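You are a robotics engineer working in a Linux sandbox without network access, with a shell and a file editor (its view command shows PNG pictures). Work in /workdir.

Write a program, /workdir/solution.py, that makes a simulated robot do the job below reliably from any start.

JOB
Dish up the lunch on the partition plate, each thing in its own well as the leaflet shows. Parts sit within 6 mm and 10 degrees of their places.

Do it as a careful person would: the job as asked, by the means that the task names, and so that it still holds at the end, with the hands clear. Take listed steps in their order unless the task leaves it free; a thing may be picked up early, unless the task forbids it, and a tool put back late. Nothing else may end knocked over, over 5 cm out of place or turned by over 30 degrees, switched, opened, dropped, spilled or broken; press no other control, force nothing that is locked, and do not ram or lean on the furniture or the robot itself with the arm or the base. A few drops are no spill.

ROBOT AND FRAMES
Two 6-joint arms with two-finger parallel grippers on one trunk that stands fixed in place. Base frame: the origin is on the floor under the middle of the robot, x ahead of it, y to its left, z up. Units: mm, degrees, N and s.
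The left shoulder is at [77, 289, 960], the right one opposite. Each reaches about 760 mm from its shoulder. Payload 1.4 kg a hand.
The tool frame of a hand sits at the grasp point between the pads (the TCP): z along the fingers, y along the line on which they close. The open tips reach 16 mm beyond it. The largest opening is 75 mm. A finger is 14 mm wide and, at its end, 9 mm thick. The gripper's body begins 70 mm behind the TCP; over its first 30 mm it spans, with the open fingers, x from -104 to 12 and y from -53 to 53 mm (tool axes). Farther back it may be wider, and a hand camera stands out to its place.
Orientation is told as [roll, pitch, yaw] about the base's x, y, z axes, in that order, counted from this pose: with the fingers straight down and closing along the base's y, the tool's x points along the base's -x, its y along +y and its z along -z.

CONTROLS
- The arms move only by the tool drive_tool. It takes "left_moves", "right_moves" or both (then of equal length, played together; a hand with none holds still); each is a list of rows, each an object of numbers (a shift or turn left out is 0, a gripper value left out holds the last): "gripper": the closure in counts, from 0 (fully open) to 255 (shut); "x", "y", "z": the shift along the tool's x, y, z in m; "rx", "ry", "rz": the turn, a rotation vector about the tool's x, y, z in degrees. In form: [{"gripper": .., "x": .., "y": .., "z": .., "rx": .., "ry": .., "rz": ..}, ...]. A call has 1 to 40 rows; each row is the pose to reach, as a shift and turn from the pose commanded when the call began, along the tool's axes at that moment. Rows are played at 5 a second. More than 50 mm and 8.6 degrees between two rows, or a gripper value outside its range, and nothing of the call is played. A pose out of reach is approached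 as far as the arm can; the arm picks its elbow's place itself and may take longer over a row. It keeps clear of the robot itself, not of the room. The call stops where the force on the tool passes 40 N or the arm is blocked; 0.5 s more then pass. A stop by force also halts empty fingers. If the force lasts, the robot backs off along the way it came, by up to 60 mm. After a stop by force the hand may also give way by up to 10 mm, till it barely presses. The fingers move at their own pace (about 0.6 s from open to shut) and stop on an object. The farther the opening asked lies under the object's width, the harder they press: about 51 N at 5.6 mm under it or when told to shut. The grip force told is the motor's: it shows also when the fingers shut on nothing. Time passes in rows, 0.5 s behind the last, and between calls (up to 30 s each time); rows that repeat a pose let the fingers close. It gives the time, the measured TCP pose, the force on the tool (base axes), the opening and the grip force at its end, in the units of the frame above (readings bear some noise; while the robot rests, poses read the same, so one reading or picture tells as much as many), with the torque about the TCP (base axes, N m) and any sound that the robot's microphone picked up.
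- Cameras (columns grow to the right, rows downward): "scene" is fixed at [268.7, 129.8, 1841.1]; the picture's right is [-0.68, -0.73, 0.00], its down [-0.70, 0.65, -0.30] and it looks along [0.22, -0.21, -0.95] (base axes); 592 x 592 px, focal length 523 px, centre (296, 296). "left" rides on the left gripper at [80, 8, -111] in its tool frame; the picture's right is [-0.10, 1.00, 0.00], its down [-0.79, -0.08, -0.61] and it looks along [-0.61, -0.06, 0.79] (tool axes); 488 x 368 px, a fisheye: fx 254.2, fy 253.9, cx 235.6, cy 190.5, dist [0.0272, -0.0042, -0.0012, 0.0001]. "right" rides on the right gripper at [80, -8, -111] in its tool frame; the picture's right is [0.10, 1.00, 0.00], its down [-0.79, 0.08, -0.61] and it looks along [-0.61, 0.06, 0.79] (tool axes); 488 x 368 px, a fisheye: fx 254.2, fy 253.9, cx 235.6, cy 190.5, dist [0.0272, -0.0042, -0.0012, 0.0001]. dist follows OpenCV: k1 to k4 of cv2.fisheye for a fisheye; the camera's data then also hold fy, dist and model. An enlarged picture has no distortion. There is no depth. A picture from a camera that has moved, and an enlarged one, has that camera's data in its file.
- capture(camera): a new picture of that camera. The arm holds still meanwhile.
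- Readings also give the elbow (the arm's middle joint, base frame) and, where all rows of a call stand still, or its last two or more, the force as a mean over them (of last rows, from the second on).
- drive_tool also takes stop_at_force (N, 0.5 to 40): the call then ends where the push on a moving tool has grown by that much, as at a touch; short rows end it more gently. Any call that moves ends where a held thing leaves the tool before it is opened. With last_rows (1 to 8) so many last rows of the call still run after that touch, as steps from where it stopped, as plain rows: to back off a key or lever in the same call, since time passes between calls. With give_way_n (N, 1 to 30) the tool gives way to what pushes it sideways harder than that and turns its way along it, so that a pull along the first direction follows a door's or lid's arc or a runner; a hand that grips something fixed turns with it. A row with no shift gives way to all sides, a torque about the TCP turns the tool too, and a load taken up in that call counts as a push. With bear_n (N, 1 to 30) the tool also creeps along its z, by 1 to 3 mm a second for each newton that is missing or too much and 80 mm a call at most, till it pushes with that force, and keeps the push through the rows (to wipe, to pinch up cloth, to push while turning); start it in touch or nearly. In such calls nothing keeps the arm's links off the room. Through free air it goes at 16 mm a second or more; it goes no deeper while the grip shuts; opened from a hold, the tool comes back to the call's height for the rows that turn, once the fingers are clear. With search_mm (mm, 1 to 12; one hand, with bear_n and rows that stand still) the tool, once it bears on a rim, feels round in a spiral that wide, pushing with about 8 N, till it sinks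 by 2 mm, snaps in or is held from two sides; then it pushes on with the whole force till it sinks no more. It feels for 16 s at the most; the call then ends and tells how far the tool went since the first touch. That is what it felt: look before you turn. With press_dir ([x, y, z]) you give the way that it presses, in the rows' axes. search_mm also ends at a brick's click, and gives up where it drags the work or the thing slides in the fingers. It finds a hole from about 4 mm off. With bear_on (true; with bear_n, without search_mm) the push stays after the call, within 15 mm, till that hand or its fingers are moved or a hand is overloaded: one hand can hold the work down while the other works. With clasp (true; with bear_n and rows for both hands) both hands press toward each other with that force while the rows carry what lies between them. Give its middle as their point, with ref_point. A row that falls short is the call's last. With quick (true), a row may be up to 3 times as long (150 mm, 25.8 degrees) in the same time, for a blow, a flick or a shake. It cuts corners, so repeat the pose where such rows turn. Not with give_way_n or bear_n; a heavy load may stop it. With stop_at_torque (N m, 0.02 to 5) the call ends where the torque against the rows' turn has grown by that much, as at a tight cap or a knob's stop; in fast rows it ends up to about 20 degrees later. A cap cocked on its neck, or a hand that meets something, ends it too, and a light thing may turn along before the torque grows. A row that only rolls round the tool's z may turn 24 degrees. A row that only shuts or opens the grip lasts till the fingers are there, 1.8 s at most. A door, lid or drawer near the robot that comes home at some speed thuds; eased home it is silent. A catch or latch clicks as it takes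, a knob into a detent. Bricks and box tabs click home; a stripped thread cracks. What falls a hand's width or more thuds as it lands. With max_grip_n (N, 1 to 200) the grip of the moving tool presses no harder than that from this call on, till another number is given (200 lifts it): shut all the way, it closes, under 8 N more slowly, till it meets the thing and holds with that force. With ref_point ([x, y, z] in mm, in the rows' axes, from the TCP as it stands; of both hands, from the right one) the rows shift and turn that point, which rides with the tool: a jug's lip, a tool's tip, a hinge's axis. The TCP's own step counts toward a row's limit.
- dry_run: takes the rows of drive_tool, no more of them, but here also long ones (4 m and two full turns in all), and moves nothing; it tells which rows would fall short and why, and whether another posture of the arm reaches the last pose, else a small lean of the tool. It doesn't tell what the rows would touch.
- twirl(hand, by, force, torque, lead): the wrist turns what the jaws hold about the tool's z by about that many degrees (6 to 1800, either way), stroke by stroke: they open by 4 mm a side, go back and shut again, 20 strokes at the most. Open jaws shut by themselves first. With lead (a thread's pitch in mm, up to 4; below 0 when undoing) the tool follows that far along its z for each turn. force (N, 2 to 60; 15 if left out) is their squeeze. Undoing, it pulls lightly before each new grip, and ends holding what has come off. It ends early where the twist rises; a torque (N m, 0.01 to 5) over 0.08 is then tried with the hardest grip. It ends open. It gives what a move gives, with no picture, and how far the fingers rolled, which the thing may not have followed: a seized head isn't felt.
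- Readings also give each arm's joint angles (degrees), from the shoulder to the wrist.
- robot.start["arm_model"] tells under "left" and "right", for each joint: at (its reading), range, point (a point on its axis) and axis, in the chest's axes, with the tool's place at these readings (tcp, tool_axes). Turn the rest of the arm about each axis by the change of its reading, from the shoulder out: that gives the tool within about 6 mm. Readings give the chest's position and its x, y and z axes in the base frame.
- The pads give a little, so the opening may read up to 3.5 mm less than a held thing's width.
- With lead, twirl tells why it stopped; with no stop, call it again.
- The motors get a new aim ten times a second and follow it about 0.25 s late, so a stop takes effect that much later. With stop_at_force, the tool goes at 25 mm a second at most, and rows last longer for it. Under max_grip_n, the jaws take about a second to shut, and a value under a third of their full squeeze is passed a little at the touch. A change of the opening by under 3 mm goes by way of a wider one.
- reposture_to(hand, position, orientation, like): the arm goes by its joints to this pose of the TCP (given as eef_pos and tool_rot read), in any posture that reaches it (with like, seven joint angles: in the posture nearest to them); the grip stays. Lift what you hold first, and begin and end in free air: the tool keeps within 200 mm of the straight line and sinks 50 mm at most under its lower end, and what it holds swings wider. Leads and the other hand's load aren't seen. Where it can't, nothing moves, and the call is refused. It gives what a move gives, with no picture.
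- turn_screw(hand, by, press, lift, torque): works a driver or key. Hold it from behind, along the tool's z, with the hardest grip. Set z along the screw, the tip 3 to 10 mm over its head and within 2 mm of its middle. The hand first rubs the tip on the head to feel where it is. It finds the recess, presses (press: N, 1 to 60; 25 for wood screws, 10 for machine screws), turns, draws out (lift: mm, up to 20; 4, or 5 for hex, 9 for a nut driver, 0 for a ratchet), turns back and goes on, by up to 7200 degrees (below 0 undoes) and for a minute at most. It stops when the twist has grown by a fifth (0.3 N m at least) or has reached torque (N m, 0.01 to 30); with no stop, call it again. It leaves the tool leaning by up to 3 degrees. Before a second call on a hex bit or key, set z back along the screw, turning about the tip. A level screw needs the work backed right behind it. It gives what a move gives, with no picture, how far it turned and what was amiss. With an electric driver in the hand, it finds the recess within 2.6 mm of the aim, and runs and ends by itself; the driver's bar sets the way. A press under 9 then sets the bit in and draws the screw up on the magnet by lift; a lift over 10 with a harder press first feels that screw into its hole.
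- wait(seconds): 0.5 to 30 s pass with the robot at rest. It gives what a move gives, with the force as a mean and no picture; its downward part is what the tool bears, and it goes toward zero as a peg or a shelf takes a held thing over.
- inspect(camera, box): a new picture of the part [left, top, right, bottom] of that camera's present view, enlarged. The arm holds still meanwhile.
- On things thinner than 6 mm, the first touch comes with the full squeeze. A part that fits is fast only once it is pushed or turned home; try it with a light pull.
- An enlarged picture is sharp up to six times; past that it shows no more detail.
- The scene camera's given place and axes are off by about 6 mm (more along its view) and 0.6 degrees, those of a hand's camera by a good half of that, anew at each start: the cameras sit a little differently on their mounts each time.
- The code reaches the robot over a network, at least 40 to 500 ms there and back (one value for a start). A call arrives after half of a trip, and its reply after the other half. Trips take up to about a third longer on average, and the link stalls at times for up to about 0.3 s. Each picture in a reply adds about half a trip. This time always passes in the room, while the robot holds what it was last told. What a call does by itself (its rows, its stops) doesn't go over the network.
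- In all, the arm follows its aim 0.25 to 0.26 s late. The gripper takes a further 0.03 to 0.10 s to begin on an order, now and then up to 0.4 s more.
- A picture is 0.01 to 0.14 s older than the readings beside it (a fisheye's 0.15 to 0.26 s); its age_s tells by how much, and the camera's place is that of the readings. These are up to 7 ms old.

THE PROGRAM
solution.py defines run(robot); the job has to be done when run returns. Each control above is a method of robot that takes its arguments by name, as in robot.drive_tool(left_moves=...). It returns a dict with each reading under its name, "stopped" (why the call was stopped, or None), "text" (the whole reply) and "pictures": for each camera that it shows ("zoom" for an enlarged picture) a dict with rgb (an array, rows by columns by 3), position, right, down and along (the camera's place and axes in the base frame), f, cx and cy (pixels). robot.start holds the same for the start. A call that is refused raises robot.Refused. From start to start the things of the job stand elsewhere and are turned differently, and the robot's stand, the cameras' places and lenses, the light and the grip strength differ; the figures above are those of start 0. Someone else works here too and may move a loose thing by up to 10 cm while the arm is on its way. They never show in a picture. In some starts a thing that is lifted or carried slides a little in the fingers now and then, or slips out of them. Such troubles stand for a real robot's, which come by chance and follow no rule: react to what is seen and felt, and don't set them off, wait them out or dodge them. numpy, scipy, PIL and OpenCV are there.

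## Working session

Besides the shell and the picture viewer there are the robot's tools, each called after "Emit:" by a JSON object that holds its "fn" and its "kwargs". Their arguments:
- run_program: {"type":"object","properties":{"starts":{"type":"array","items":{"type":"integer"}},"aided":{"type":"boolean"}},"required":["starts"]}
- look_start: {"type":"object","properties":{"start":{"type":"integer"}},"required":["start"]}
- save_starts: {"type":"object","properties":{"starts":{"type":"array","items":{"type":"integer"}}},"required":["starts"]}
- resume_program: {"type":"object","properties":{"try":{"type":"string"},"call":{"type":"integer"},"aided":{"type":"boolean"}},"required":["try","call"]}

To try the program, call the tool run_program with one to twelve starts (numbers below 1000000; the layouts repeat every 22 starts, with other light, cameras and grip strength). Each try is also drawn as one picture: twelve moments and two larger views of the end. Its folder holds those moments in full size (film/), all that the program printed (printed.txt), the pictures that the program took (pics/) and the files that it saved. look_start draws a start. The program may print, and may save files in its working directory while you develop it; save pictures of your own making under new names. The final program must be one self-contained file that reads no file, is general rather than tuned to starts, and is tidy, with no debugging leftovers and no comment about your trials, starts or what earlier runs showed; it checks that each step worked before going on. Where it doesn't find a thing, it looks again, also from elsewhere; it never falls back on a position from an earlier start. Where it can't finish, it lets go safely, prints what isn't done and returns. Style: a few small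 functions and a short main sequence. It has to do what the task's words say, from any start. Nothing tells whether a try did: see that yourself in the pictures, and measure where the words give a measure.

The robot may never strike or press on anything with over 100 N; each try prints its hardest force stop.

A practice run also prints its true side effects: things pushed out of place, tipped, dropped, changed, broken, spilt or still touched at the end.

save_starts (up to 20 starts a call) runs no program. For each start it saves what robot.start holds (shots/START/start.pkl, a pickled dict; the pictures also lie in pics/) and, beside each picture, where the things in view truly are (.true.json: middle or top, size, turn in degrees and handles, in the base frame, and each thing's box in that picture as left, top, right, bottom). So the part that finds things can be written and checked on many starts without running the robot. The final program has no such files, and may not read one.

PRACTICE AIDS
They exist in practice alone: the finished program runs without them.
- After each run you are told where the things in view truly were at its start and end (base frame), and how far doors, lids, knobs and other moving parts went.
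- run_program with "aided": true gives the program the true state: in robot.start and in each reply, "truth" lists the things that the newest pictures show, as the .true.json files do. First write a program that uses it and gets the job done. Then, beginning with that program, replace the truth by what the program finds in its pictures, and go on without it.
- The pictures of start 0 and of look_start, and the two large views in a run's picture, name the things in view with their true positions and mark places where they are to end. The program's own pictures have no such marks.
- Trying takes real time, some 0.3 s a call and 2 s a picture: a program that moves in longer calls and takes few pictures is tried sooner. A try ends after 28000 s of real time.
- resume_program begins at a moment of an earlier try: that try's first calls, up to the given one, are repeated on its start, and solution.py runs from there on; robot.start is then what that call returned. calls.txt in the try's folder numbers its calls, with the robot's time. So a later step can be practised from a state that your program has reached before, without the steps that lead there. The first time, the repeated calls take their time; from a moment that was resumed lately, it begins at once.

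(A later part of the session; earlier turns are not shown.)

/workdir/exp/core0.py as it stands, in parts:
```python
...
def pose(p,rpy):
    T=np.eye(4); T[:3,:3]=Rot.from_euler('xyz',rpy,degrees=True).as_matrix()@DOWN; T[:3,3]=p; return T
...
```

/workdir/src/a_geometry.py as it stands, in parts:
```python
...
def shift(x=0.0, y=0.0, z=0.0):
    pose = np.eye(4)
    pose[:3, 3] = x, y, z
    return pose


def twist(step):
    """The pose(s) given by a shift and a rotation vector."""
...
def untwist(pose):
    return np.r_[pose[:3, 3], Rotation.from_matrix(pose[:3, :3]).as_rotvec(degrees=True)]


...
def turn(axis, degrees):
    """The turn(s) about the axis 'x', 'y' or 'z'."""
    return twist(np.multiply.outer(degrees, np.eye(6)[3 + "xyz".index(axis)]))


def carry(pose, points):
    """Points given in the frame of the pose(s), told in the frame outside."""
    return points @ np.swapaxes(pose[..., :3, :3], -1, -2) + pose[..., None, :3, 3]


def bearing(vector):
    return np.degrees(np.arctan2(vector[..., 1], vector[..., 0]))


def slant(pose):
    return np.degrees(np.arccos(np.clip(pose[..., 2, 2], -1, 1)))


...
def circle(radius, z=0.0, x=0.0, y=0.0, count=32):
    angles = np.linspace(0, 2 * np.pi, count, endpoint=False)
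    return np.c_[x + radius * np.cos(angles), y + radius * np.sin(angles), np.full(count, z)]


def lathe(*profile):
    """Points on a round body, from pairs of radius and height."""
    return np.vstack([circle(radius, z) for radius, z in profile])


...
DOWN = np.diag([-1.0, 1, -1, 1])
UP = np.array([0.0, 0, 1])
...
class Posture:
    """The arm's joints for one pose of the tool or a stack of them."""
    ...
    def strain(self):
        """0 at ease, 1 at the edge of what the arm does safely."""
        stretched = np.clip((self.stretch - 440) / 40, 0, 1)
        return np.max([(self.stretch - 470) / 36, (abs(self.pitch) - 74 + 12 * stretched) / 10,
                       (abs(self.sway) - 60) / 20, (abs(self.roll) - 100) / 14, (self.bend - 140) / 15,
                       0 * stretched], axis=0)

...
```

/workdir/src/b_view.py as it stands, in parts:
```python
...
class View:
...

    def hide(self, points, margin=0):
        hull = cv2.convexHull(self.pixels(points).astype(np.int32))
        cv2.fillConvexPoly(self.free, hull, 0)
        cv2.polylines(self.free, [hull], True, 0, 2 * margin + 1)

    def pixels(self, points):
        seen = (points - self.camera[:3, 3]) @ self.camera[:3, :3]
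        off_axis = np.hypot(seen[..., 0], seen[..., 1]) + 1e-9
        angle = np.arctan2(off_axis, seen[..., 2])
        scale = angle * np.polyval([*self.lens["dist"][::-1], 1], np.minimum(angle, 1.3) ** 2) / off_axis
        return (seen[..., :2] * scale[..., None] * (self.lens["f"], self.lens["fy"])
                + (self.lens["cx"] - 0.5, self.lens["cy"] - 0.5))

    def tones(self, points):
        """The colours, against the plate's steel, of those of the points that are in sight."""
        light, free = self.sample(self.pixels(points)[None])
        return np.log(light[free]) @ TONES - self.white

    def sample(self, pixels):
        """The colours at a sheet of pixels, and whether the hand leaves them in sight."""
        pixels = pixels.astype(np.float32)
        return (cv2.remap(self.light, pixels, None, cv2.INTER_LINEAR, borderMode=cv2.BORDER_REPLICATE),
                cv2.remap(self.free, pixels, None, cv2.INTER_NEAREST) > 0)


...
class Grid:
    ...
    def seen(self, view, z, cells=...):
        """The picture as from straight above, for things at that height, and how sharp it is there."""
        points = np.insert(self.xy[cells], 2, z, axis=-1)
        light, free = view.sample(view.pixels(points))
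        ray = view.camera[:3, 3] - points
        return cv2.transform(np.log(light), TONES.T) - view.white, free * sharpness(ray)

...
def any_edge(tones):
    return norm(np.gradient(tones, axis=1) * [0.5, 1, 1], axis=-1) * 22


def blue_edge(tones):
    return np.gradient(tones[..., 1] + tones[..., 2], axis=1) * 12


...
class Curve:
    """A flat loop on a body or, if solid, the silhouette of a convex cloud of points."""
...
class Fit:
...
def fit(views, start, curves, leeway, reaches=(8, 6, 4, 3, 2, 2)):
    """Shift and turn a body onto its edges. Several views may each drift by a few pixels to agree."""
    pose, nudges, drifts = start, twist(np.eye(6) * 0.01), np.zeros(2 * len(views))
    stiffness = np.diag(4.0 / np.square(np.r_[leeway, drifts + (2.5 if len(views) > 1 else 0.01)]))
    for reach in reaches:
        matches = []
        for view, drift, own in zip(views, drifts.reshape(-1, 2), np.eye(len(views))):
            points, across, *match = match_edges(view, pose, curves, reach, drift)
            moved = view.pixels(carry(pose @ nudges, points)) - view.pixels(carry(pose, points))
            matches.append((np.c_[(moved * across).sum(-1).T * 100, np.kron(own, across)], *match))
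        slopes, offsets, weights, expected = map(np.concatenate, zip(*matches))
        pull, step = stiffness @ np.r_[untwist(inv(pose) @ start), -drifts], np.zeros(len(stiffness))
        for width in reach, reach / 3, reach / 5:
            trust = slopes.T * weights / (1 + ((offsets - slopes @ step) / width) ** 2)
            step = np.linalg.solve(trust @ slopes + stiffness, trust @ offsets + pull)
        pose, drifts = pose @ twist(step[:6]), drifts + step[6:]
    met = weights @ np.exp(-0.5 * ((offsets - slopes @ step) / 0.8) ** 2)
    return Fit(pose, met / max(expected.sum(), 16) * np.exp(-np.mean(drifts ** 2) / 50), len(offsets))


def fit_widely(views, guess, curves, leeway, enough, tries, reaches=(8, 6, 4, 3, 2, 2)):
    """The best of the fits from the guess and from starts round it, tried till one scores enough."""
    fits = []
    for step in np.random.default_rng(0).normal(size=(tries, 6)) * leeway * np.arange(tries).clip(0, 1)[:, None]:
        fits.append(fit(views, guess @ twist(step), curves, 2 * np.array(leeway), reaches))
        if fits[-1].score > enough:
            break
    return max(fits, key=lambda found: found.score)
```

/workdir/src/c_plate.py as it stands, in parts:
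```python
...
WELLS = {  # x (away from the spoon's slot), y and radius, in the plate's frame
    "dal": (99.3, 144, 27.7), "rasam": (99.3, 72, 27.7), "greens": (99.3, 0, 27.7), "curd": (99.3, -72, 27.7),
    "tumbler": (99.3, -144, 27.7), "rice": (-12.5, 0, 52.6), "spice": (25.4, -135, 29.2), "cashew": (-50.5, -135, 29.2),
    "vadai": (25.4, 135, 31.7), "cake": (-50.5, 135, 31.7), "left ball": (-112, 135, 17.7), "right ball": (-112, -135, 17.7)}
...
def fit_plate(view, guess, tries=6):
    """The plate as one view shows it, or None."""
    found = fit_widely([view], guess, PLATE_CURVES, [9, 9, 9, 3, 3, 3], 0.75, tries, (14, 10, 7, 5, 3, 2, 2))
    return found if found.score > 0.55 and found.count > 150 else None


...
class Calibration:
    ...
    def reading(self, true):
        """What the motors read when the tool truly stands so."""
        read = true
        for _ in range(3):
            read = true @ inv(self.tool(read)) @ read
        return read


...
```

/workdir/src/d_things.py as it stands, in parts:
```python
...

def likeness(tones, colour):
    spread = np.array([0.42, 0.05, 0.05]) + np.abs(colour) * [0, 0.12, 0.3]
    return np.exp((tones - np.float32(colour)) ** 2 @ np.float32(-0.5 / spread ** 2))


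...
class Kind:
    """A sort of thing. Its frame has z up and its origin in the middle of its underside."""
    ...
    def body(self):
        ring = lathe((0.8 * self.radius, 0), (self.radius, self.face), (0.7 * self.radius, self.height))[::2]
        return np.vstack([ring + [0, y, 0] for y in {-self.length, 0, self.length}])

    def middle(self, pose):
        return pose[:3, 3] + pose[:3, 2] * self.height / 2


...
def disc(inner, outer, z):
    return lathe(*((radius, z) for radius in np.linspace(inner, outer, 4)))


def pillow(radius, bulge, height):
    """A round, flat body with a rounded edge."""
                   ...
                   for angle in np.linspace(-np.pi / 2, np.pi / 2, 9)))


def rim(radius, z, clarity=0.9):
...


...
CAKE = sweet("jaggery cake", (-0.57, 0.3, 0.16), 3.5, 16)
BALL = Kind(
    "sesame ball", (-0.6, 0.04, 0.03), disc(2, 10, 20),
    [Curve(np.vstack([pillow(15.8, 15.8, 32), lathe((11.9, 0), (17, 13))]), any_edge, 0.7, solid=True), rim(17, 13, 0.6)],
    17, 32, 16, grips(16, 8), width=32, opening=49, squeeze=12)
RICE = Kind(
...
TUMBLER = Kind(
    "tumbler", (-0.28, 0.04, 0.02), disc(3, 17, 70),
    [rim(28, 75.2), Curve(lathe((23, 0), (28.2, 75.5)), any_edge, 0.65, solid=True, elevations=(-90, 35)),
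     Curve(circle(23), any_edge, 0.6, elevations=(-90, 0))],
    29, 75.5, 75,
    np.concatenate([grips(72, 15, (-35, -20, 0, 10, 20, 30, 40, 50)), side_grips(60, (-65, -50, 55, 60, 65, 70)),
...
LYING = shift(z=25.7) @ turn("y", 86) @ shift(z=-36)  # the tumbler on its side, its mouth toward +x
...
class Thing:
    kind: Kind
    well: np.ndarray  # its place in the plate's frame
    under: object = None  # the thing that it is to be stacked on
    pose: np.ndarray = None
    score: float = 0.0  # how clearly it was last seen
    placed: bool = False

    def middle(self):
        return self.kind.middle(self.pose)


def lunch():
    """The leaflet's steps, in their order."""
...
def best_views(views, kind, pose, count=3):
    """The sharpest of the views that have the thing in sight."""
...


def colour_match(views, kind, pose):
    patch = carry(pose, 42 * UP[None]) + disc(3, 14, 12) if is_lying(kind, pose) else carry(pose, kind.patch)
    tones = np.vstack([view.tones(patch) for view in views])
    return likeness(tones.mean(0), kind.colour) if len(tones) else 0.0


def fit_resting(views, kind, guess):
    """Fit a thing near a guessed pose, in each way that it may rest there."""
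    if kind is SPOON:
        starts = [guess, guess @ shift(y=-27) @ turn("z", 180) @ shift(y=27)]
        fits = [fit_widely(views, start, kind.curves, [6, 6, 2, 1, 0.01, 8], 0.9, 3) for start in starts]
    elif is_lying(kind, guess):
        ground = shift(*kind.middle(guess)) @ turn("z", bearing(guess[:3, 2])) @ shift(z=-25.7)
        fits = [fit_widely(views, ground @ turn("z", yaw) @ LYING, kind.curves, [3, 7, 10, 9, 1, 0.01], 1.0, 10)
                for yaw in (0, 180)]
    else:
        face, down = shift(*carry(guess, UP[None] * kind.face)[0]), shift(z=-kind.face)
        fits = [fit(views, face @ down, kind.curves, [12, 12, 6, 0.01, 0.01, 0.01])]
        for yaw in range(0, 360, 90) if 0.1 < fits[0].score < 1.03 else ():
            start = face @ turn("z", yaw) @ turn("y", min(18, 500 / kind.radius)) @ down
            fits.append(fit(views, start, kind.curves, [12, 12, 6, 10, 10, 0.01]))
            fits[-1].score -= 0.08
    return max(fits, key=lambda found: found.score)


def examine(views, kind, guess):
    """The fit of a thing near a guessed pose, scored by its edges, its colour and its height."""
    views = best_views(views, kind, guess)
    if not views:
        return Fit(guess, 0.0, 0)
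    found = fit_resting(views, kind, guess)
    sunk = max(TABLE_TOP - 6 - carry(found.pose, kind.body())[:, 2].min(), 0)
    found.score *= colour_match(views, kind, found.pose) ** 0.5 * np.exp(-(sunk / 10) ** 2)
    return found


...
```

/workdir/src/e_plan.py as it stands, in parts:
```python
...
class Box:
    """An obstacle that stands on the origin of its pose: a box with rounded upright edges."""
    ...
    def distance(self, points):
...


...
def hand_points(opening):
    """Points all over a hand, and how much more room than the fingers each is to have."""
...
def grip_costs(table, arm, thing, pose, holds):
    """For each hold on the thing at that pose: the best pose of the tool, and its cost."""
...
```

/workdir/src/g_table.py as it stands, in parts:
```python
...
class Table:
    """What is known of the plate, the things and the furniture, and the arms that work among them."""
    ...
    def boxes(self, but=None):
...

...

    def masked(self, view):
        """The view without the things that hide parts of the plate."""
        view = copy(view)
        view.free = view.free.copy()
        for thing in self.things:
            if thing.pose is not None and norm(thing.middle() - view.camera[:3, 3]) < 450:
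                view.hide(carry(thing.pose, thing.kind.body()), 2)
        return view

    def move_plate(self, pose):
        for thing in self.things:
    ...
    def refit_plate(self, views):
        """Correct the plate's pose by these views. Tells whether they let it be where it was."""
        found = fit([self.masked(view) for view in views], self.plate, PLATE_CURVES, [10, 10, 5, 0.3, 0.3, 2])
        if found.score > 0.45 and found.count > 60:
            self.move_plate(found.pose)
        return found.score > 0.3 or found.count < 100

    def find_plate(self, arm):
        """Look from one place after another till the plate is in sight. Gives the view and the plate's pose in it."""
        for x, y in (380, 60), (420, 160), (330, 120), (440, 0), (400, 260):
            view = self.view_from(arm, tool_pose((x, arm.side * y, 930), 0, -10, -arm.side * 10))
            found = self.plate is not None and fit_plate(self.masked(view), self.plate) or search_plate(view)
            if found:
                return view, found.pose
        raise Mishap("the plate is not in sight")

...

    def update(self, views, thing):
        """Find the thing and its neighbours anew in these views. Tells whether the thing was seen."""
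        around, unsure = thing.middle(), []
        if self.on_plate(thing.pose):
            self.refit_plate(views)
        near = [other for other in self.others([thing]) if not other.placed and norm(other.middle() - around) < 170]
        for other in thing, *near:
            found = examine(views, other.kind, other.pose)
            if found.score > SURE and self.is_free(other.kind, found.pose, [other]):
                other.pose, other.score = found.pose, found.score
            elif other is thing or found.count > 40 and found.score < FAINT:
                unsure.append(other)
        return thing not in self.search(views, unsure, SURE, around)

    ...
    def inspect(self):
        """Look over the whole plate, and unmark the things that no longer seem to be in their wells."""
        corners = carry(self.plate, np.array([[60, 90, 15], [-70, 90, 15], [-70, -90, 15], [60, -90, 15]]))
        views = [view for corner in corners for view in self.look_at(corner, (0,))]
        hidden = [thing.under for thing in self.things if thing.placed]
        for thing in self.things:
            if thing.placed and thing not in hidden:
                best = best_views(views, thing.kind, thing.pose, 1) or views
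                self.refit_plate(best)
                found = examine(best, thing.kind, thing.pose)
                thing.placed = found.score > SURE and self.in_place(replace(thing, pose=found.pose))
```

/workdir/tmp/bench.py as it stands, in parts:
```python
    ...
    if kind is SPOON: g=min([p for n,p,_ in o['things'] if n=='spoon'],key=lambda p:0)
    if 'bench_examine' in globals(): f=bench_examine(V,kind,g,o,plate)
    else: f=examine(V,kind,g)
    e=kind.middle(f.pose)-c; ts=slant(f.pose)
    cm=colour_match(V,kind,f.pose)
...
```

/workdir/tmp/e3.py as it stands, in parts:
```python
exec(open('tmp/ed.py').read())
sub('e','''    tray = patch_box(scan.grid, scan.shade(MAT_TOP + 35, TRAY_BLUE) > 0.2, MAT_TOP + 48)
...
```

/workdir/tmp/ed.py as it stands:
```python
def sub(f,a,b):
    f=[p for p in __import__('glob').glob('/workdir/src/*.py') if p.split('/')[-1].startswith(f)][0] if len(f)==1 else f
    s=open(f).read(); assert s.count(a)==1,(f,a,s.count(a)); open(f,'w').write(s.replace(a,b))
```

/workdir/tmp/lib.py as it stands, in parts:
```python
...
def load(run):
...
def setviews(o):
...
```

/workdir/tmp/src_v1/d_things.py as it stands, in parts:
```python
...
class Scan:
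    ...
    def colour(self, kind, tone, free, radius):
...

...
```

View /workdir/tmp/o.png

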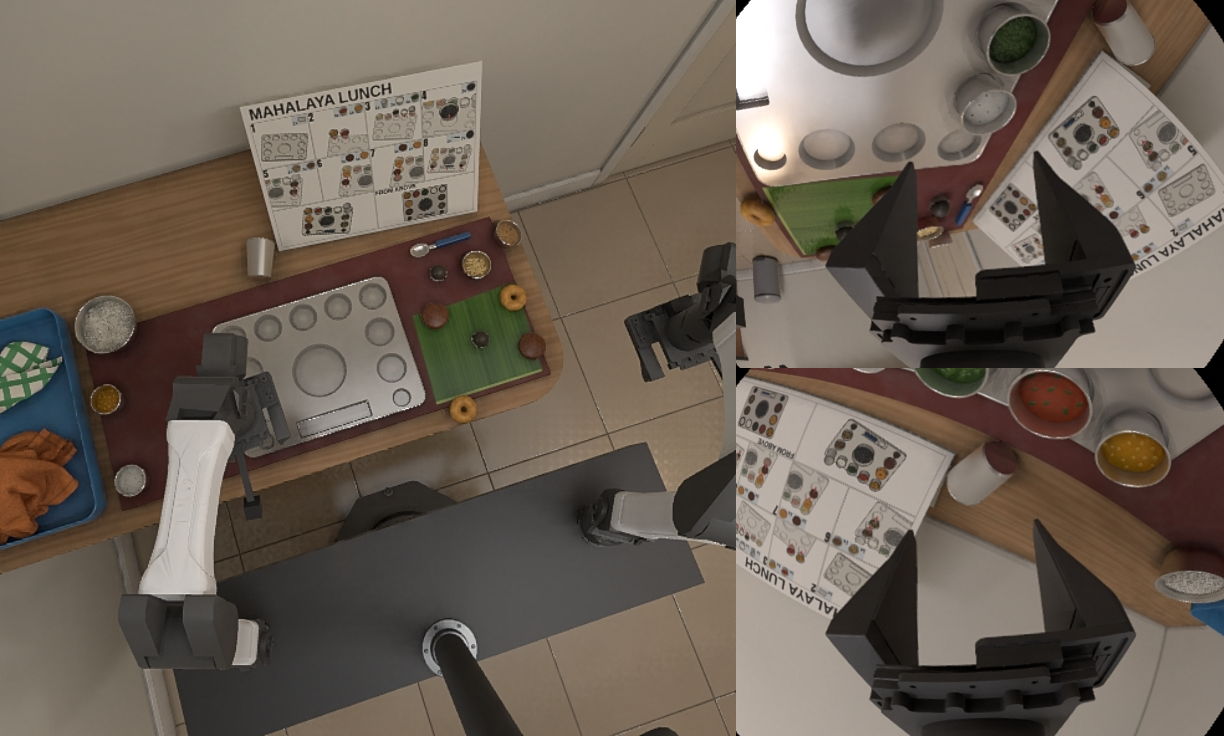

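```bash
cd /workdir; cat >> tmp/lib.py <<'EOF'
def table_at(D,call):
    e=[e for e in D['log'] if e['call']>=call][0]; T=Table(NS(start=D['start'])); T.plate=e['plate']
    for a in T.arms: a.calibration=D['C'][a.hand]; a.white=D['white'][a.hand]
    for x,(n,p,placed) in zip(T.things,e['things']): x.pose,x.placed=p,placed
    T.furniture=[Box(**b) for b in D['furniture']]; T.mat=Box(**D['mat']); return T
def angles(T): return Rotation.from_matrix((T @ DOWN)[:3, :3]).as_euler('xyz', degrees=True).round().astype(int)
EOF
cat > tmp/t45.py <<'EOF'
exec(open('tmp/lib.py').read())
D=load('013_start10'); T=table_at(D,214); x=T.things[4]; arm=T.arms[0]; print(untwist(T.plate),x.middle(),bearing(x.pose[:3,2]))
tools,cost=grip_costs(T,arm,x,x.pose,x.kind.grips); pts,room=hand_points(x.kind.opening); B=T.boxes(but=x)
for k in np.argsort(cost)[:12]:
    t=tools[k]; P=Posture('left',arm.calibration.reading(t)); d=[(b.distance(carry(t,pts))-room) for b in B]
    print(k,'%.1f'%cost[k],t[:3,3],angles(t),'strain %.2f %.2f'%(arm.strain(t),arm.strain(shift(z=40)@t)),'stretch %.0f pitch %.0f'%(P.stretch,P.pitch),[(i,int(x.min()),pts[x.argmin()].astype(int).tolist()) for i,x in enumerate(d) if x.min()<8])
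EOF
OMP_NUM_THREADS=1 python3 tmp/t45.py
```

```text
[494.59  75.87 764.43  -0.15   0.23   1.18] [732.4  131.65 764.85] -17.5944151163991
27 100.6 [700.24 138.47 781.38] [ 29 -45 -36] strain 0.51 0.56 stretch 488 pitch 7 [(0, -5, [89, 22, -105]), (1, -8, [89, -22, -105]), (2, -1, [12, -53, -70])]
28 119.1 [699.83 138.7  781.  ] [ 30 -48 -39] strain 0.22 0.25 stretch 478 pitch -0 [(0, -7, [89, 22, -105]), (1, -7, [89, -22, -105]), (2, -1, [12, -53, -70]), (21, 2, [105, -22, -125])]
29 276.2 [699.09 137.57 786.41] [ 45 -46 -50] strain 0.00 0.00 stretch 469 pitch -9 [(0, -6, [89, 22, -105]), (1, -12, [55, -22, -108]), (2, -4, [12, -53, -70]), (21, -4, [105, -22, -125])]
25 373.4 [707.21 138.   781.62] [ 28 -43 -35] strain 0.88 0.94 stretch 502 pitch 15 [(0, -5, [89, 22, -105]), (1, -14, [89, -22, -105]), (2, 5, [12, -53, -70])]
26 438.8 [706.92 138.21 781.  ] [ 30 -48 -39] strain 0.41 0.44 stretch 485 pitch 2 [(0, -11, [89, 22, -105]), (1, -14, [89, -22, -105]), (2, 4, [12, -53, -70]), (21, 2, [105, -22, -125])]
30 818.9 [701.79 147.14 790.88] [-59 -41  24] strain 0.26 0.22 stretch 479 pitch -12 [(0, -24, [70, 22, -120]), (1, -3, [89, -22, -105]), (14, 7, [105, 22, -125]), (21, -10, [105, 22, -125])]
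31 1022.2 [702.44 149.23 797.18] [-83 -20  36] strain 0.67 0.45 stretch 494 pitch -35 [(0, -24, [55, 22, -108]), (1, -1, [89, -22, -105]), (14, 2, [12, 53, -70]), (21, -12, [105, 22, -125])]
23 1066.6 [728.5  132.9  769.01] [  0 -46 -17] strain 1.53 1.59 stretch 525 pitch 31 [(0, -17, [105, 22, -125]), (1, -25, [89, -22, -105])]
24 1121.3 [708.41 139.27 768.64] [  0 -36 -18] strain 1.98 2.08 stretch 541 pitch 43 [(0, -1, [89, 22, -105]), (1, -1, [89, 0, -105])]
22 1189.9 [729.24 132.66 769.7 ] [  0 -36 -18] strain 2.59 2.68 stretch 563 pitch 43 [(0, 0, [89, 22, -105]), (1, 0, [89, 0, -105])]
14 1243.4 [727.7  128.38 791.98] [-102   -1  123] strain 1.29 0.87 stretch 517 pitch -60 [(1, -1, [-104, 0, -70]), (14, -43, [12, 53, -170]), (21, -27, [-104, 53, -100])]
21 1330.2 [730.09 132.39 770.25] [  0 -26 -18] strain 3.74 3.86 stretch 605 pitch 54 []
```

```bash
cd /workdir; cp -r src tmp/src_v2; cat > tmp/e1.py <<'EOF'
exec(open('tmp/ed.py').read())
sub('b','''    """Shift and turn a body onto its edges. Several views may each drift by a few pixels to agree."""
    pose, nudges, drifts = start, twist(np.eye(6) * 0.01), np.zeros(2 * len(views))
    stiffness = np.diag(4.0 / np.square(np.r_[leeway, drifts + (2.5 if len(views) > 1 else 0.01)]))
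''','''    """Shift and turn a body onto its edges, with that leeway along and about the base's axes.

    Several views may each drift by a few pixels to agree.
    """
    pose, nudges, drifts = start, twist(np.eye(6) * 0.01), np.zeros(2 * len(views))
    stiffness = np.diag(4.0 / np.square(np.r_[leeway, drifts + (2.5 if len(views) > 1 else 0.01)]))
    axes = np.kron(np.eye(2), start[:3, :3])
    stiffness[:6, :6] = axes.T @ stiffness[:6, :6] @ axes
''')
sub('b','''        fits.append(fit(views, guess @ twist(step), curves, 2 * np.array(leeway), reaches))''',
'''        start = guess @ twist(step @ np.kron(np.eye(2), guess[:3, :3]))
        fits.append(fit(views, start, curves, 2 * np.array(leeway), reaches))''')
sub('b','''def blue_edge(tones):''','''def dark_edge(tones):
    """The edge of a dark thing: beyond it lies something brighter, or another colour."""
    slope = np.gradient(tones, axis=1)
    return np.hypot(np.maximum(slope[..., 0], 0) / 2, norm(slope[..., 1:], axis=-1)) * 22


def faint_edge(tones):
    """Steel against steel."""
    return 2.5 * any_edge(tones)


def blue_edge(tones):''')
EOF
python3 tmp/e1.py; cat > tmp/t46.py <<'EOF'
# ball: brightness on the sphere, polarity of the edge
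exec(open('tmp/lib.py').read())
SET=[o for o in pickle.load(open('tmp/set.pkl','rb')) if o['key']=='ball']
pickle.dump(SET,open('tmp/set_ball.pkl','wb'))
dirs=np.random.default_rng(0).normal(size=(600,3)); dirs/=norm(dirs,axis=1,keepdims=True)
S=pillow(15.8,15.8,32)
for o in SET:
    V=setviews(o); c=carry(o['W'],np.array([o['t']['centre']]))[0]; g=shift(*c-UP*16)
    out=[]
    for name,resp in ('dark',dark_edge),('neg',lambda t:dark_edge(t[:,::-1])[:,::-1]):
        f=fit(V,g,[Curve(S[S[:,2]>12],resp,0.8,solid=True)],[12,12,6,.01,.01,.01]); out.append('%s %.2f %s'%(name,f.score,np.round(BALL.middle(f.pose)-c,1)))
        if name=='dark': m=BALL.middle(f.pose)
    for v in V:
        e=v.camera[:3,3]-m; e/=norm(e); B=v.tones(m+15.8*dirs[dirs@e>0.4])[:,0]
        out.append(str(np.percentile(B,[10,50,80,97]).round(2)))
    print(o['run'][4:],o['call'],o['ctx'],o['t']['tilt'],*out)
EOF
OMP_NUM_THREADS=1 python3 tmp/t46.py
```

```text
start1 588 mat 0 dark 0.77 [-5.1 -2.8  9.3] neg 0.76 [-5.3 -2.9  9.7] [-0.96 -0.71 -0.53 -0.31] [-0.9  -0.73 -0.53 -0.25]
start1 592 mat 0 dark 0.78 [-1.4  2.8  8.8] neg 0.77 [-1.4  2.8  8.8] [-0.89 -0.75 -0.52 -0.35] [-0.83 -0.72 -0.63 -0.33]
start1 620 well 0 dark 1.01 [-4.3  1.   3.6] neg 0.25 [-2.9  0.3  1.8] [-1.04 -0.77 -0.65 -0.44] [-1.06 -0.85 -0.77 -0.61]
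start1 644 plate 30 dark 0.96 [-2.1  0.5  1.7] neg 0.17 [-3.7  1.1  2. ] [-0.94 -0.74 -0.58 -0.17] [-1.06 -0.91 -0.82 -0.63]
start1 671 well 0 dark 1.06 [-3.9  2.2  2.6] neg 0.23 [-3.8  2.7  1.8] [-1.06 -0.78 -0.65 -0.41] [-1.11 -0.94 -0.84 -0.65]
start1 694 well 0 dark 1.01 [-3.6  1.3  3.1] neg 0.26 [-2.6  1.   1.6] [-1.1  -0.84 -0.71 -0.48] [-1.07 -0.88 -0.8  -0.56]
start1 699 mat 0 dark 0.79 [-2.1 -1.8  9.1] neg 0.77 [-2.1 -1.8  9.2] [-0.91 -0.7  -0.53 -0.36] [-0.86 -0.76 -0.63 -0.4 ]
start1 721 well 0 dark 0.94 [-0.8  0.3 -1. ] neg 0.24 [ 0.5  4.  -0.5] [-1.06 -0.8  -0.67 -0.39] [-1.1  -0.8  -0.59 -0.38]
start1 746 well 0 dark 1.01 [-2.9 -1.8 -2.4] neg 0.33 [-4.3  0.9  2.9] [-0.89 -0.78 -0.66 -0.49] [-1.03 -0.93 -0.81 -0.56]
start2 1034 mat 0 dark 0.69 [ 1.2 -4.7  7.6] neg 0.64 [ 1.  -4.6  8.2] [-0.86 -0.66 -0.47 -0.23] [-0.82 -0.71 -0.47 -0.26]
start2 1058 well 0 dark 0.79 [ 4.2 -3.9 -0.2] neg 0.24 [-1.  -5.2  2.1] [-0.92 -0.78 -0.7  -0.39] [-1.03 -0.91 -0.8  -0.55]
start2 1063 mat 0 dark 0.98 [-4.3 -1.1  2.8] neg 0.47 [-7.9 -1.7  2.9] [-1.02 -0.66 -0.53 -0.25] [-0.99 -0.73 -0.63 -0.27]
start2 1086 well 0 dark 1.06 [ 0.4 -0.3 -2.2] neg 0.30 [-1.1 -4.   2.9] [-0.93 -0.68 -0.56 -0.33] [-0.85 -0.67 -0.58 -0.27]
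start2 1671 well 0 dark 1.07 [-1.2 -2.3  0.8] neg 0.29 [-0.7 -1.4 -0.1] [-0.79 -0.69 -0.6  -0.43] [-1.12 -1.   -0.87 -0.62]
start2 1701 plate 22 dark 1.03 [ 0.9 -2.7 -4. ] neg 0.29 [-0.4 -5.7  1.9] [-0.93 -0.75 -0.6  -0.42] [-0.84 -0.67 -0.53 -0.31]
start2 1734 well 70 dark 0.94 [-0.5  2.1 -1.7] neg 0.20 [-0.7  3.8  0.4] [-0.72 -0.63 -0.53 -0.39] [-1.02 -0.92 -0.79 -0.43]
start2 1744 well 70 dark 0.66 [-1.2  3.1 -1.9] neg 0.37 [ 0.9 -1.2  3.4] [-0.86 -0.62 -0.06  0.1 ] [-0.84 -0.63 -0.48 -0.24]
start2 1748 well 70 dark 0.69 [-0.8  0.9 -2.7] neg 0.37 [ 0.6 -2.2  3.2] [-0.84 -0.67 -0.55 -0.23] [-0.85 -0.65 -0.45  0.08]
start2 1875 well 73 dark 0.52 [-0.2 -1.1  0.1] neg 0.40 [-2.8 -1.9  3.5] [-0.95 -0.44  0.43  0.49] [-0.7  -0.08  0.61  0.63]
start2 1879 well 73 dark 0.53 [-1.1  0.4 -0.6] neg 0.45 [-4.4 -0.4  4.3] [-0.78 -0.5   0.55  0.6 ] [-0.97 -0.18  0.34  0.4 ]
start2 1883 well 73 dark 0.67 [-0.3  1.9 -2.1] neg 0.26 [-0.8 -4.   7.9] [-0.9  -0.58  0.19  0.53] [-0.91 -0.47  0.41  0.49]
start8 487 mat 0 dark 0.77 [-4.2 -5.3  8.6] neg 0.74 [-4.3 -5.4  9. ] [-0.94 -0.79 -0.64 -0.45] [-0.93 -0.76 -0.61 -0.41]
start8 513 mat 72 dark 0.74 [ 0.4 -1.3 -1.5] neg 0.64 [-0.2 -0.6  9. ] [-0.98 -0.82 -0.66 -0.12] [-0.9  -0.75 -0.55  0.07]
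start8 513 mat 0 dark 0.76 [-0.5 -1.1  2.7] neg 0.68 [-4.1  0.6  8.3] [-1.08 -0.84 -0.68 -0.01] [-0.95 -0.78 -0.65 -0.52]
start8 541 plate 28 dark 1.01 [-1.2 -1.1  3.4] neg 0.34 [-2.2 -4.   2.9] [-1.   -0.82 -0.68 -0.47] [-1.06 -0.8  -0.62 -0.47]
start8 569 well 0 dark 1.04 [-0.1 -3.8 -4. ] neg 0.43 [-1.8 -3.   3.1] [-1.   -0.87 -0.73 -0.47] [-1.1  -1.   -0.87 -0.66]
start8 574 mat 0 dark 0.86 [-6.2 -2.3  8.9] neg 0.85 [-6.3 -2.3  9. ] [-0.85 -0.72 -0.62 -0.37] [-0.89 -0.76 -0.67 -0.46]
start8 597 well 0 dark 0.97 [ 0.9  0.5 -1.7] neg 0.42 [0.6 0.8 3.9] [-0.98 -0.84 -0.71 -0.54] [-0.81 -0.72 -0.56 -0.3 ]
start10 561 mat 0 dark 0.99 [-6.3 -2.2  4.7] neg 0.51 [-9.5 -3.   6.5] [-1.13 -0.8  -0.69 -0.47] [-1.07 -0.75 -0.64 -0.39]
start10 588 mat 0 dark 0.91 [-3.6 -1.9  3.2] neg 0.44 [-7.6 -1.8  6. ] [-1.12 -0.82 -0.71 -0.55] [-1.08 -0.79 -0.68 -0.49]
start10 614 well 0 dark 1.12 [ 3.2 -1.8 -3.2] neg 0.33 [ 0.4 -0.7  2.1] [-1.04 -0.93 -0.79 -0.55] [-1.13 -0.97 -0.89 -0.65]
start10 619 mat 0 dark 0.80 [-3.8 -0.3  9.4] neg 0.78 [-3.9 -0.3  9.8] [-0.9  -0.73 -0.62 -0.38] [-1.02 -0.81 -0.68 -0.49]
start10 647 well 0 dark 1.05 [ 0.5 -1.3 -1.6] neg 0.30 [-3.  -2.7  3.5] [-0.93 -0.84 -0.71 -0.57] [-0.96 -0.82 -0.73 -0.55]
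```

```bash
cd /workdir; cat > tmp/e2.py <<'EOF'
exec(open('tmp/ed.py').read())
sub('b','''def dark_edge(tones):
    """The edge of a dark thing: beyond it lies something brighter, or another colour."""
    slope = np.gradient(tones, axis=1)
    return np.hypot(np.maximum(slope[..., 0], 0) / 2, norm(slope[..., 1:], axis=-1)) * 22
''','''def dark_edge(tones):
    return np.gradient(tones[..., 0], axis=1) * 12


def colour_edge(tones):
    return norm(np.gradient(tones[..., 1:], axis=1), axis=-1) * 22
''')
sub('d','''BALL = Kind(
    "sesame ball", (-0.6, 0.04, 0.03), disc(2, 10, 20),
    [Curve(np.vstack([pillow(15.8, 15.8, 32), lathe((11.9, 0), (17, 13))]), any_edge, 0.7, solid=True), rim(17, 13, 0.6)],
''','''SPHERE, PAPER_CASE = pillow(15.8, 15.8, 32), lathe((11.9, 0), (17, 13))
BALL = Kind(
    "sesame ball", (-0.7, 0.04, 0.03), disc(2, 10, 20),
    [Curve(SPHERE[SPHERE[:, 2] > 13], dark_edge, 0.5, solid=True),
     Curve(np.vstack([SPHERE, PAPER_CASE]), colour_edge, 0.5, solid=True)],
''')
EOF
python3 tmp/e2.py; cat > tmp/t47.py <<'EOF'
exec(open('tmp/lib.py').read())
SET=pickle.load(open('tmp/set_ball.pkl','rb'))
dirs=np.random.default_rng(0).normal(size=(600,3)); dirs/=norm(dirs,axis=1,keepdims=True)
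def ball_turn(views,middle):
    votes=np.zeros(len(dirs))
    for view in views:
        eye=view.camera[:3,3]-middle; facing=dirs[dirs@eye>0.35*norm(eye)]
        light,free=view.sample(view.pixels(middle+15.8*facing)[None])
        pale=np.clip((np.log(light[0]).mean(-1)-view.white[0]+0.3)/0.15,-1,1)*free[0]
        votes+=(dirs@facing.T<-0.15)@pale
    k=np.argmax(votes+2*dirs[:,2]); return dirs[k],votes[k]
for o in SET:
    V=setviews(o); c=carry(o['W'],np.array([o['t']['centre']]))[0]; g=shift(*c-UP*16)
    f=fit(V,g,BALL.curves,[12,12,6,.01,.01,.01]); m=BALL.middle(f.pose); a,vote=ball_turn(V,m)
    out=''
    if vote>3:
        for _ in range(2):
            g=shift(*m)@turn('z',bearing(a))@turn('y',np.degrees(np.arccos(a[2])))@shift(z=-16)
            f2=fit(V,g,BALL.curves,[6,6,6,15,15,15]); m=BALL.middle(f2.pose); a,vote=ball_turn(V,m)
        out='-> %.2f %s t%.0f b%.0f vote %.0f t%.0f b%.0f'%(f2.score,np.round(m-c,1),slant(f2.pose),bearing(f2.pose[:3,2]),vote,np.degrees(np.arccos(a[2])),bearing(a))
    print(o['run'][4:],o['call'],o['ctx'],o['t']['tilt'],'%.2f'%f.score,np.round(BALL.middle(f.pose)-c,1),'vote %.1f'%vote,out)
EOF
OMP_NUM_THREADS=1 python3 tmp/t47.py
```

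```text
start1 588 mat 0 1.26 [ 0.9 -0.9  1.2] vote 0.0 
start1 592 mat 0 1.16 [0.9 1.3 1.8] vote 0.0 
start1 620 well 0 0.92 [-4.1  0.9  3.4] vote 0.0 
start1 644 plate 30 0.88 [-2.   0.4  1.5] vote 12.8 -> 0.90 [-1.2 -0.6  1. ] t29 b106 vote 13 t37 b102
start1 671 well 0 0.96 [-3.7  2.2  2.3] vote 0.0 
start1 694 well 0 0.93 [-3.5  1.2  2.8] vote 0.0 
start1 699 mat 0 1.21 [ 0.5 -1.1  2.1] vote 0.0 
start1 721 well 0 0.83 [-0.6  0.4 -1.2] vote 0.0 
start1 746 well 0 0.98 [-2.8 -1.9 -3.1] vote 0.0 
start2 1034 mat 0 1.19 [ 3.6 -4.9  2.4] vote 0.0 
start2 1058 well 0 0.81 [ 4.2 -4.2 -0.1] vote 0.0 
start2 1063 mat 0 1.25 [-2.8 -0.8  1.2] vote 0.0 
start2 1086 well 0 1.02 [ 0.6 -0.2 -2.8] vote 9.5 -> 0.90 [ 0.3  0.1 -2.1] t21 b-90 vote 9 t32 b-72
start2 1671 well 0 1.02 [-1.  -2.6  0.1] vote 0.0 
start2 1701 plate 22 0.97 [ 1.  -2.7 -4.3] vote 10.1 -> 0.91 [ 1.  -2.1 -4.8] t19 b-93 vote 10 t32 b-72
start2 1734 well 70 0.87 [-0.1  1.8 -2.2] vote 1.3 
start2 1744 well 70 0.64 [-1.   3.2 -2.6] vote 58.5 -> 0.98 [-0.9  2.1  0.8] t60 b157 vote 59 t68 b154
start2 1748 well 70 0.63 [-0.5  0.9 -3.3] vote 47.6 -> 0.93 [-0.5  0.5 -0.2] t60 b158 vote 48 t68 b154
start2 1875 well 73 0.55 [ 0.4 -0.8 -1.4] vote 194.7 -> 0.89 [-0.2 -1.4  0.1] t80 b37 vote 195 t81 b36
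start2 1879 well 73 0.54 [-0.9  0.5 -1.3] vote 182.1 -> 0.89 [-3.4 -0.2  4.6] t69 b38 vote 182 t77 b29
start2 1883 well 73 0.66 [-0.3  1.9 -2.1] vote 161.0 -> 0.98 [-0.9 -0.2  2.7] t64 b35 vote 161 t81 b36
start8 487 mat 0 1.38 [-1.5 -5.5  2.1] vote 0.0 
start8 513 mat 72 0.66 [ 1.9 -1.7  1.2] vote 48.4 -> 1.16 [ 0.1 -1.   4.7] t63 b164 vote 48 t72 b163
start8 513 mat 0 1.15 [ 0.  -1.7  0.5] vote 3.0 
start8 541 plate 28 0.99 [-1.1 -1.   3.3] vote 1.1 
start8 569 well 0 1.04 [ 0.1 -3.9 -4.7] vote 0.0 
start8 574 mat 0 1.29 [-3.6 -2.   2. ] vote 0.0 
start8 597 well 0 0.97 [ 1.1  0.7 -2.5] vote 6.3 -> 0.94 [ 0.7  0.8 -1.3] t23 b-76 vote 6 t32 b-72
start10 561 mat 0 1.06 [-4.2 -1.4  2.1] vote 0.0 
start10 588 mat 0 1.13 [-2.1 -1.5  1.6] vote 0.0 
start10 614 well 0 1.03 [ 3.4 -1.9 -4. ] vote 0.0 
start10 619 mat 0 1.32 [-0.2  0.1  2.8] vote 0.0 
start10 647 well 0 0.94 [ 0.7 -1.1 -2.4] vote 0.0 
```

```bash
cd /workdir; cat > tmp/e3.py <<'EOF'
exec(open('tmp/ed.py').read())
sub('b','''    def hide(self, points, margin=0):
        hull = cv2.convexHull(self.pixels(points).astype(np.int32))
        cv2.fillConvexPoly(self.free, hull, 0)
        cv2.polylines(self.free, [hull], True, 0, 2 * margin + 1)
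''','''    def hide(self, points, margin):
        hull = cv2.convexHull(self.pixels(points).astype(np.int32))
        cv2.fillConvexPoly(self.free, hull, 0)
        cv2.polylines(self.free, [hull], True, 0, 2 * margin + 1)

    def without(self, things):
        """The view with those of the things blanked out that lie near."""
        view = copy(self)
        view.free = self.free.copy()
        for thing in things:
            if thing and thing.pose is not None and norm(thing.middle() - self.camera[:3, 3]) < 450:
                view.hide(carry(thing.pose, thing.kind.body()), 1)
        return view
''')
sub('g','''    def masked(self, view):
        """The view without the things that hide parts of the plate."""
        view = copy(view)
        view.free = view.free.copy()
        for thing in self.things:
            if thing.pose is not None and norm(thing.middle() - view.camera[:3, 3]) < 450:
                view.hide(carry(thing.pose, thing.kind.body()), 2)
        return view

''','')
sub('g','fit([self.masked(view) for view in views], self.plate,','fit([view.without(self.things) for view in views], self.plate,')
sub('g','fit_plate(self.masked(view), self.plate)','fit_plate(view.without(self.things), self.plate)')
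sub('d','''def likeness(tones, colour):
    spread = np.array([0.42, 0.05, 0.05]) + np.abs(colour) * [0, 0.12, 0.3]
''','''def likeness(tones, colour, glare=0.42):
    spread = np.array([glare, 0.05, 0.05]) + np.abs(colour) * [0, 0.12, 0.3]
''')
sub('d','''    return likeness(tones.mean(0), kind.colour) if len(tones) else 0.0
''','''    return likeness(tones.mean(0), kind.colour, 1.2 if kind is TUMBLER else 0.42) ** 0.5 if len(tones) else 0.0


def ball_axis(views, middle):
    """Which way a ball's paper case faces, by where it covers the dark ball."""
    ways = np.random.default_rng(0).normal(size=(600, 3))
    ways = np.vstack([UP, ways / norm(ways, axis=1, keepdims=True)])
    votes = 20.0 * (np.arange(len(ways)) == 0)
    for view in views:
        eye = view.camera[:3, 3] - middle
        facing = ways[ways @ eye > 0.35 * norm(eye)]
        (light,), (free,) = view.sample(view.pixels(middle + 15.8 * facing)[None])
        light = np.log(light).mean(-1)
        votes += (ways @ facing.T < -0.15) @ (free * np.clip((light - np.percentile(light, 25) - 0.42) / 0.15, -1, 1))
    return ways[votes.argmax()]
''')
sub('d','''kind.curves, [6, 6, 2, 1, 0.01, 8], 0.9, 3) for start in starts]''','''kind.curves, [6, 6, 2, 1, 1, 8], 0.9, 3) for start in starts]''')
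sub('d','''[3, 7, 10, 9, 1, 0.01], 1.0, 10)
                for yaw in (0, 180)]
''','''[8, 8, 3, 1, 1, 9], 1.0, 10)
                for yaw in (0, 180)]
    elif kind is BALL:
        fits, axis = [Fit(guess, 0.0, 0)], UP
        for _ in range(3):
            start = shift(*kind.middle(fits[0].pose)) @ turn("z", bearing(axis)) @ turn("y", np.degrees(np.arccos(axis[2])))
            fits = [fit(views, start @ shift(z=-kind.face), kind.curves, [12, 12, 6, 0.01, 0.01, 0.01])]
            axis = ball_axis(views, kind.middle(fits[0].pose))
''')
sub('d','colour_match(views, kind, found.pose) ** 0.5 * np.exp','colour_match(views, kind, found.pose) * np.exp')
sub('d','''    score: float = 0.0  # how clearly''','''    seat: np.ndarray = None  # where it was last set down, in the plate's frame
    score: float = 0.0  # how clearly''')
sub('g','''    def update(self, views, thing):''','''    def reexamine(self, views, thing):
        """The fit of a thing where it was last seen. Most likely it still sits as it was set down."""
        kind, views = thing.kind, best_views(views, thing.kind, thing.pose)
        found = examine(views, kind, thing.pose)
        if not views or thing.seat is None or abs(slant(found.pose) - slant(thing.seat)) > 40:
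            return found
        seated = fit([view.without([thing.under]) for view in views], self.plate @ thing.seat, kind.curves,
                     [8, 8, 0.3, 0.01, 0.01, 10])
        seated.score *= 1.2 * colour_match(views, kind, seated.pose)
        return max(found, seated, key=lambda found: found.score)

    def update(self, views, thing):''')
sub('g','found = examine(views, other.kind, other.pose)','found = self.reexamine(views, other)')
sub('g','found = examine(best, thing.kind, thing.pose)','found = self.reexamine(best, thing)')
sub('d','''Curve(lathe((23, 0), (28.2, 75.5)), any_edge, 0.65, solid=True, elevations=(-90, 35)),
     Curve(circle(23), any_edge, 0.6, elevations=(-90, 0))],''','''Curve(lathe((22, 0), (23.6, 2), (28.2, 75.5)), faint_edge, 0.8, solid=True, elevations=(-90, 35)),
     Curve(circle(22), faint_edge, 0.8, elevations=(-90, 0))],''')
s=open('tmp/bench.py').read()
s=s.replace("""    if 'bench_examine' in globals(): f=bench_examine(V,kind,g,o,plate)
    else: f=examine(V,kind,g)
""","""    if on and o['ctx']!='plate':
        x=min([x for x in lunch() if x.kind is kind],key=lambda x:norm(kind.middle(plate@x.well)-c)); x.seat=x.well
        if o['ctx'].startswith('lying'): x.seat=shift(*WELLS['rice'][:2],-10)@turn('z',bearing((inv(plate)@g)[:3,2]))@LYING
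        x.pose=plate@x.seat
        if x.under:
            lo=min([u for u in o['things'] if u[0]==kind.name and u[1] is not None],key=lambda u:norm(u[1][:3,3]-(plate@x.under.well)[:3,3])); x.under.pose=plate@inv(o['plate'])@lo[1]
            if os.environ.get('NOMINAL'): x.under.pose=plate@x.under.well
        f=T.reexamine(V,x)
    else: f=examine(V,kind,g)
""")
open('tmp/bench.py','w').write(s)
EOF
python3 tmp/e3.py; NOMINAL=1 OMP_NUM_THREADS=1 python3 tmp/bench.py all
```

```text
ball     mat          n12 score min 0.78 med 1.12 | col min 0.86 | xy med 2.4 max 6.2 | z med 2.4 max 3.5 | tilt max 0
ball     plate        n 3 score min 0.86 med 0.87 | col min 0.88 | xy med 1.9 max 3.0 | z med 1.7 max 4.4 | tilt max 30
ball     well         n18 score min 0.56 med 1.00 | col min 0.80 | xy med 1.2 max 2.8 | z med -0.0 max 5.4 | tilt max 70
cake     mat          n10 score min 0.77 med 0.98 | col min 0.95 | xy med 2.6 max 6.1 | z med 1.8 max 4.0 | tilt max 0
cake     stack        n14 score min 1.05 med 1.18 | col min 0.95 | xy med 1.0 max 2.8 | z med 0.0 max 0.0 | tilt max 0
cake     well         n 9 score min 0.77 med 0.95 | col min 0.81 | xy med 1.3 max 3.0 | z med 0.0 max 0.0 | tilt max 0
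cashew   mat          n 5 score min 0.93 med 1.04 | col min 0.98 | xy med 2.0 max 3.5 | z med -1.4 max 3.7 | tilt max 1
cashew   well         n 9 score min 0.91 med 1.04 | col min 0.95 | xy med 1.0 max 2.5 | z med -0.1 max 0.2 | tilt max 0
curd     mat          n 5 score min 0.89 med 0.94 | col min 0.87 | xy med 3.7 max 4.0 | z med -0.0 max 0.6 | tilt max 0
curd     well         n 9 score min 0.57 med 0.69 | col min 0.86 | xy med 0.8 max 1.8 | z med 0.1 max 0.1 | tilt max 0
dal      mat          n 5 score min 0.80 med 0.92 | col min 0.74 | xy med 2.1 max 4.1 | z med -0.0 max 0.9 | tilt max 0
dal      well         n10 score min 1.03 med 1.12 | col min 0.87 | xy med 0.6 max 1.8 | z med 0.1 max 0.2 | tilt max 0
greens   mat          n 4 score min 1.05 med 1.05 | col min 0.98 | xy med 1.7 max 2.1 | z med 0.2 max 0.6 | tilt max 0
greens   well         n 5 score min 0.95 med 1.12 | col min 0.83 | xy med 0.6 max 1.0 | z med 0.2 max 0.2 | tilt max 0
rasam    mat          n 4 score min 0.86 med 0.97 | col min 0.81 | xy med 1.8 max 2.1 | z med 0.3 max 1.2 | tilt max 0
rasam    plate        n 1 score min 1.01 med 1.01 | col min 0.99 | xy med 0.5 max 0.5 | z med 0.7 max 0.7 | tilt max 0
rasam    well         n 7 score min 1.02 med 1.13 | col min 0.85 | xy med 0.5 max 1.4 | z med 0.2 max 0.2 | tilt max 0
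rice     mat          n19 score min 0.25 med 0.87 | col min 0.83 | xy med 2.7 max 11.6 | z med -0.9 max 10.6 | tilt max 19
rice     well         n 4 score min 0.75 med 0.81 | col min 0.90 | xy med 0.6 max 1.0 | z med 0.0 max 0.0 | tilt max 0
spice    mat          n 5 score min 0.88 med 1.01 | col min 0.95 | xy med 1.3 max 3.4 | z med -2.2 max 3.5 | tilt max 1
spice    well         n 4 score min 1.08 med 1.14 | col min 0.96 | xy med 1.0 max 1.5 | z med -0.2 max 0.2 | tilt max 0
spoon    mat          n 6 score min 1.12 med 1.16 | col min 0.92 | xy med 2.3 max 3.8 | z med 0.2 max 2.9 | tilt max 1
spoon    well         n 4 score min 0.90 med 0.96 | col min 0.93 | xy med 0.8 max 1.0 | z med 0.5 max 0.5 | tilt max 0
tumbler  lying-mat    n 5 score min 0.73 med 0.76 | col min 0.83 | xy med 4.3 max 5.1 | z med -3.4 max 3.8 | tilt max 2
tumbler  lying-plate  n 3 score min 0.36 med 0.42 | col min 0.56 | xy med 1.6 max 1.7 | z med 0.8 max 2.1 | tilt max 2
tumbler  mat          n 2 score min 0.91 med 0.92 | col min 0.92 | xy med 2.4 max 3.0 | z med -0.5 max 1.0 | tilt max 0
tumbler  well         n 2 score min 0.82 med 0.83 | col min 0.76 | xy med 1.2 max 1.5 | z med 0.7 max 0.7 | tilt max 0
vadai    mat          n10 score min 0.96 med 1.03 | col min 0.98 | xy med 2.7 max 5.0 | z med -0.5 max 2.7 | tilt max 1
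vadai    plate        n 3 score min 0.96 med 0.98 | col min 0.95 | xy med 2.3 max 2.6 | z med -1.6 max 1.9 | tilt max 0
vadai    stack        n15 score min 1.09 med 1.14 | col min 0.93 | xy med 0.7 max 1.6 | z med 1.1 max 1.1 | tilt max 0
vadai    well         n 4 score min 1.06 med 1.10 | col min 0.97 | xy med 1.3 max 1.8 | z med 0.7 max 0.7 | tilt max 0
```

```bash
cd /workdir; export NOMINAL=1 OMP_NUM_THREADS=1; python3 tmp/bench.py tumbler,curd lying-plate,lying-mat,well | head -19; cp tmp/o.png tmp/o1.png;  python3 tmp/bench.py rice mat | awk '$5<0.8'; python3 tmp/bench.py ball well,plate | grep -v 't0/0'
```

```text
0 013_start1 189 well 0.85 col 0.98 [-0.33 -0.73  0.13] t0/0
1 013_start1 221 well 0.85 col 0.89 [ 0.23 -1.47  0.71] t0/0
2 013_start2 73 lying-mat 0.88 col 0.92 [ 3.44  0.02 -3.79] t83/85
3 013_start2 242 well 0.69 col 0.91 [0.8  0.1  0.14] t0/0
4 013_start2 248 lying-mat 0.86 col 0.92 [ 5.35  0.06 -2.92] t83/85
5 013_start2 273 lying-plate 0.43 col 0.59 [1.4  0.01 0.82] t86/86
6 013_start2 278 lying-plate 0.42 col 0.56 [ 1.4  -1.01 -2.11] t88/86
7 013_start2 282 lying-plate 0.36 col 0.58 [ 1.58 -0.01  0.82] t86/86
8 013_start2 1100 well 0.57 col 0.93 [-0.25 -0.04  0.14] t0/0
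9 013_start2 1105 well 0.59 col 0.91 [ 0.57 -0.61  0.13] t0/0
10 013_start2 1109 well 0.58 col 0.94 [ 0.46 -0.82  0.12] t0/0
11 013_start8 215 well 0.83 col 0.90 [0.11 0.07 0.14] t0/0
12 013_start8 245 well 0.73 col 0.86 [ 1.07 -0.98  0.1 ] t0/0
13 013_start8 245 well 0.82 col 0.76 [0.88 0.07 0.69] t0/0
14 013_start10 75 lying-mat 0.78 col 0.83 [ 4.45 -1.32 -4.34] t83/85
15 013_start10 206 well 0.78 col 0.92 [ 0.48 -0.12  0.14] t0/0
16 013_start10 213 lying-mat 0.75 col 0.85 [ 5.49  0.22 -3.24] t83/85
17 013_start10 220 lying-mat 0.73 col 0.84 [ 3.59  2.01 -3.36] t84/85
18 013_start10 335 well 0.67 col 0.95 [ 0.7  -1.63  0.13] t0/0
11 013_start2 1412 mat 0.28 col 0.82 [-8.5  -5.74 -2.7 ] t6/19
12 013_start2 1417 mat 0.34 col 0.90 [-5.53 -2.1   2.37] t12/19
13 013_start2 1422 mat 0.30 col 0.87 [-7.08 -8.34 -0.04] t10/19
14 013_start2 2021 mat 0.73 col 0.94 [ 0.33  2.79 -1.65] t19/19
15 013_start2 2041 mat 0.76 col 0.92 [ 0.75  3.01 -1.77] t19/19
16 013_start2 2045 mat 0.78 col 0.92 [ 0.38  3.4  -1.74] t19/19
1 013_start1 644 plate 0.87 col 0.99 [-2.75  1.14  1.96] t0/30
9 013_start2 1701 plate 0.86 col 0.88 [ 1.21  0.95 -4.45] t0/22
10 013_start2 1734 well 0.90 col 0.89 [-0.98  0.44 -0.01] t0/70
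11 013_start2 1744 well 0.57 col 0.84 [-1.15 -1.27  5.41] t77/70
12 013_start2 1748 well 0.59 col 0.80 [-0.69 -0.28  4.55] t68/70
13 013_start2 1875 well 0.71 col 0.80 [-1.06  0.62 -0.42] t81/73
14 013_start2 1879 well 0.56 col 0.82 [-0.42  1.17 -1.58] t81/73
15 013_start2 1883 well 0.68 col 0.87 [-1.16 -1.01  4.27] t81/73
16 013_start8 541 plate 0.98 col 0.99 [-1.18 -1.51  1.65] t0/28
ball     mat          n12 score min 0.78 med 1.13 | col min 0.86 | xy med 2.4 max 6.1 | z med 2.5 max 3.5 | tilt max 0
ball     plate        n 3 score min 0.86 med 0.87 | col min 0.88 | xy med 1.9 max 3.0 | z med 1.6 max 4.5 | tilt max 30
ball     well         n18 score min 0.56 med 1.00 | col min 0.80 | xy med 1.2 max 2.8 | z med -0.0 max 5.4 | tilt max 70
```

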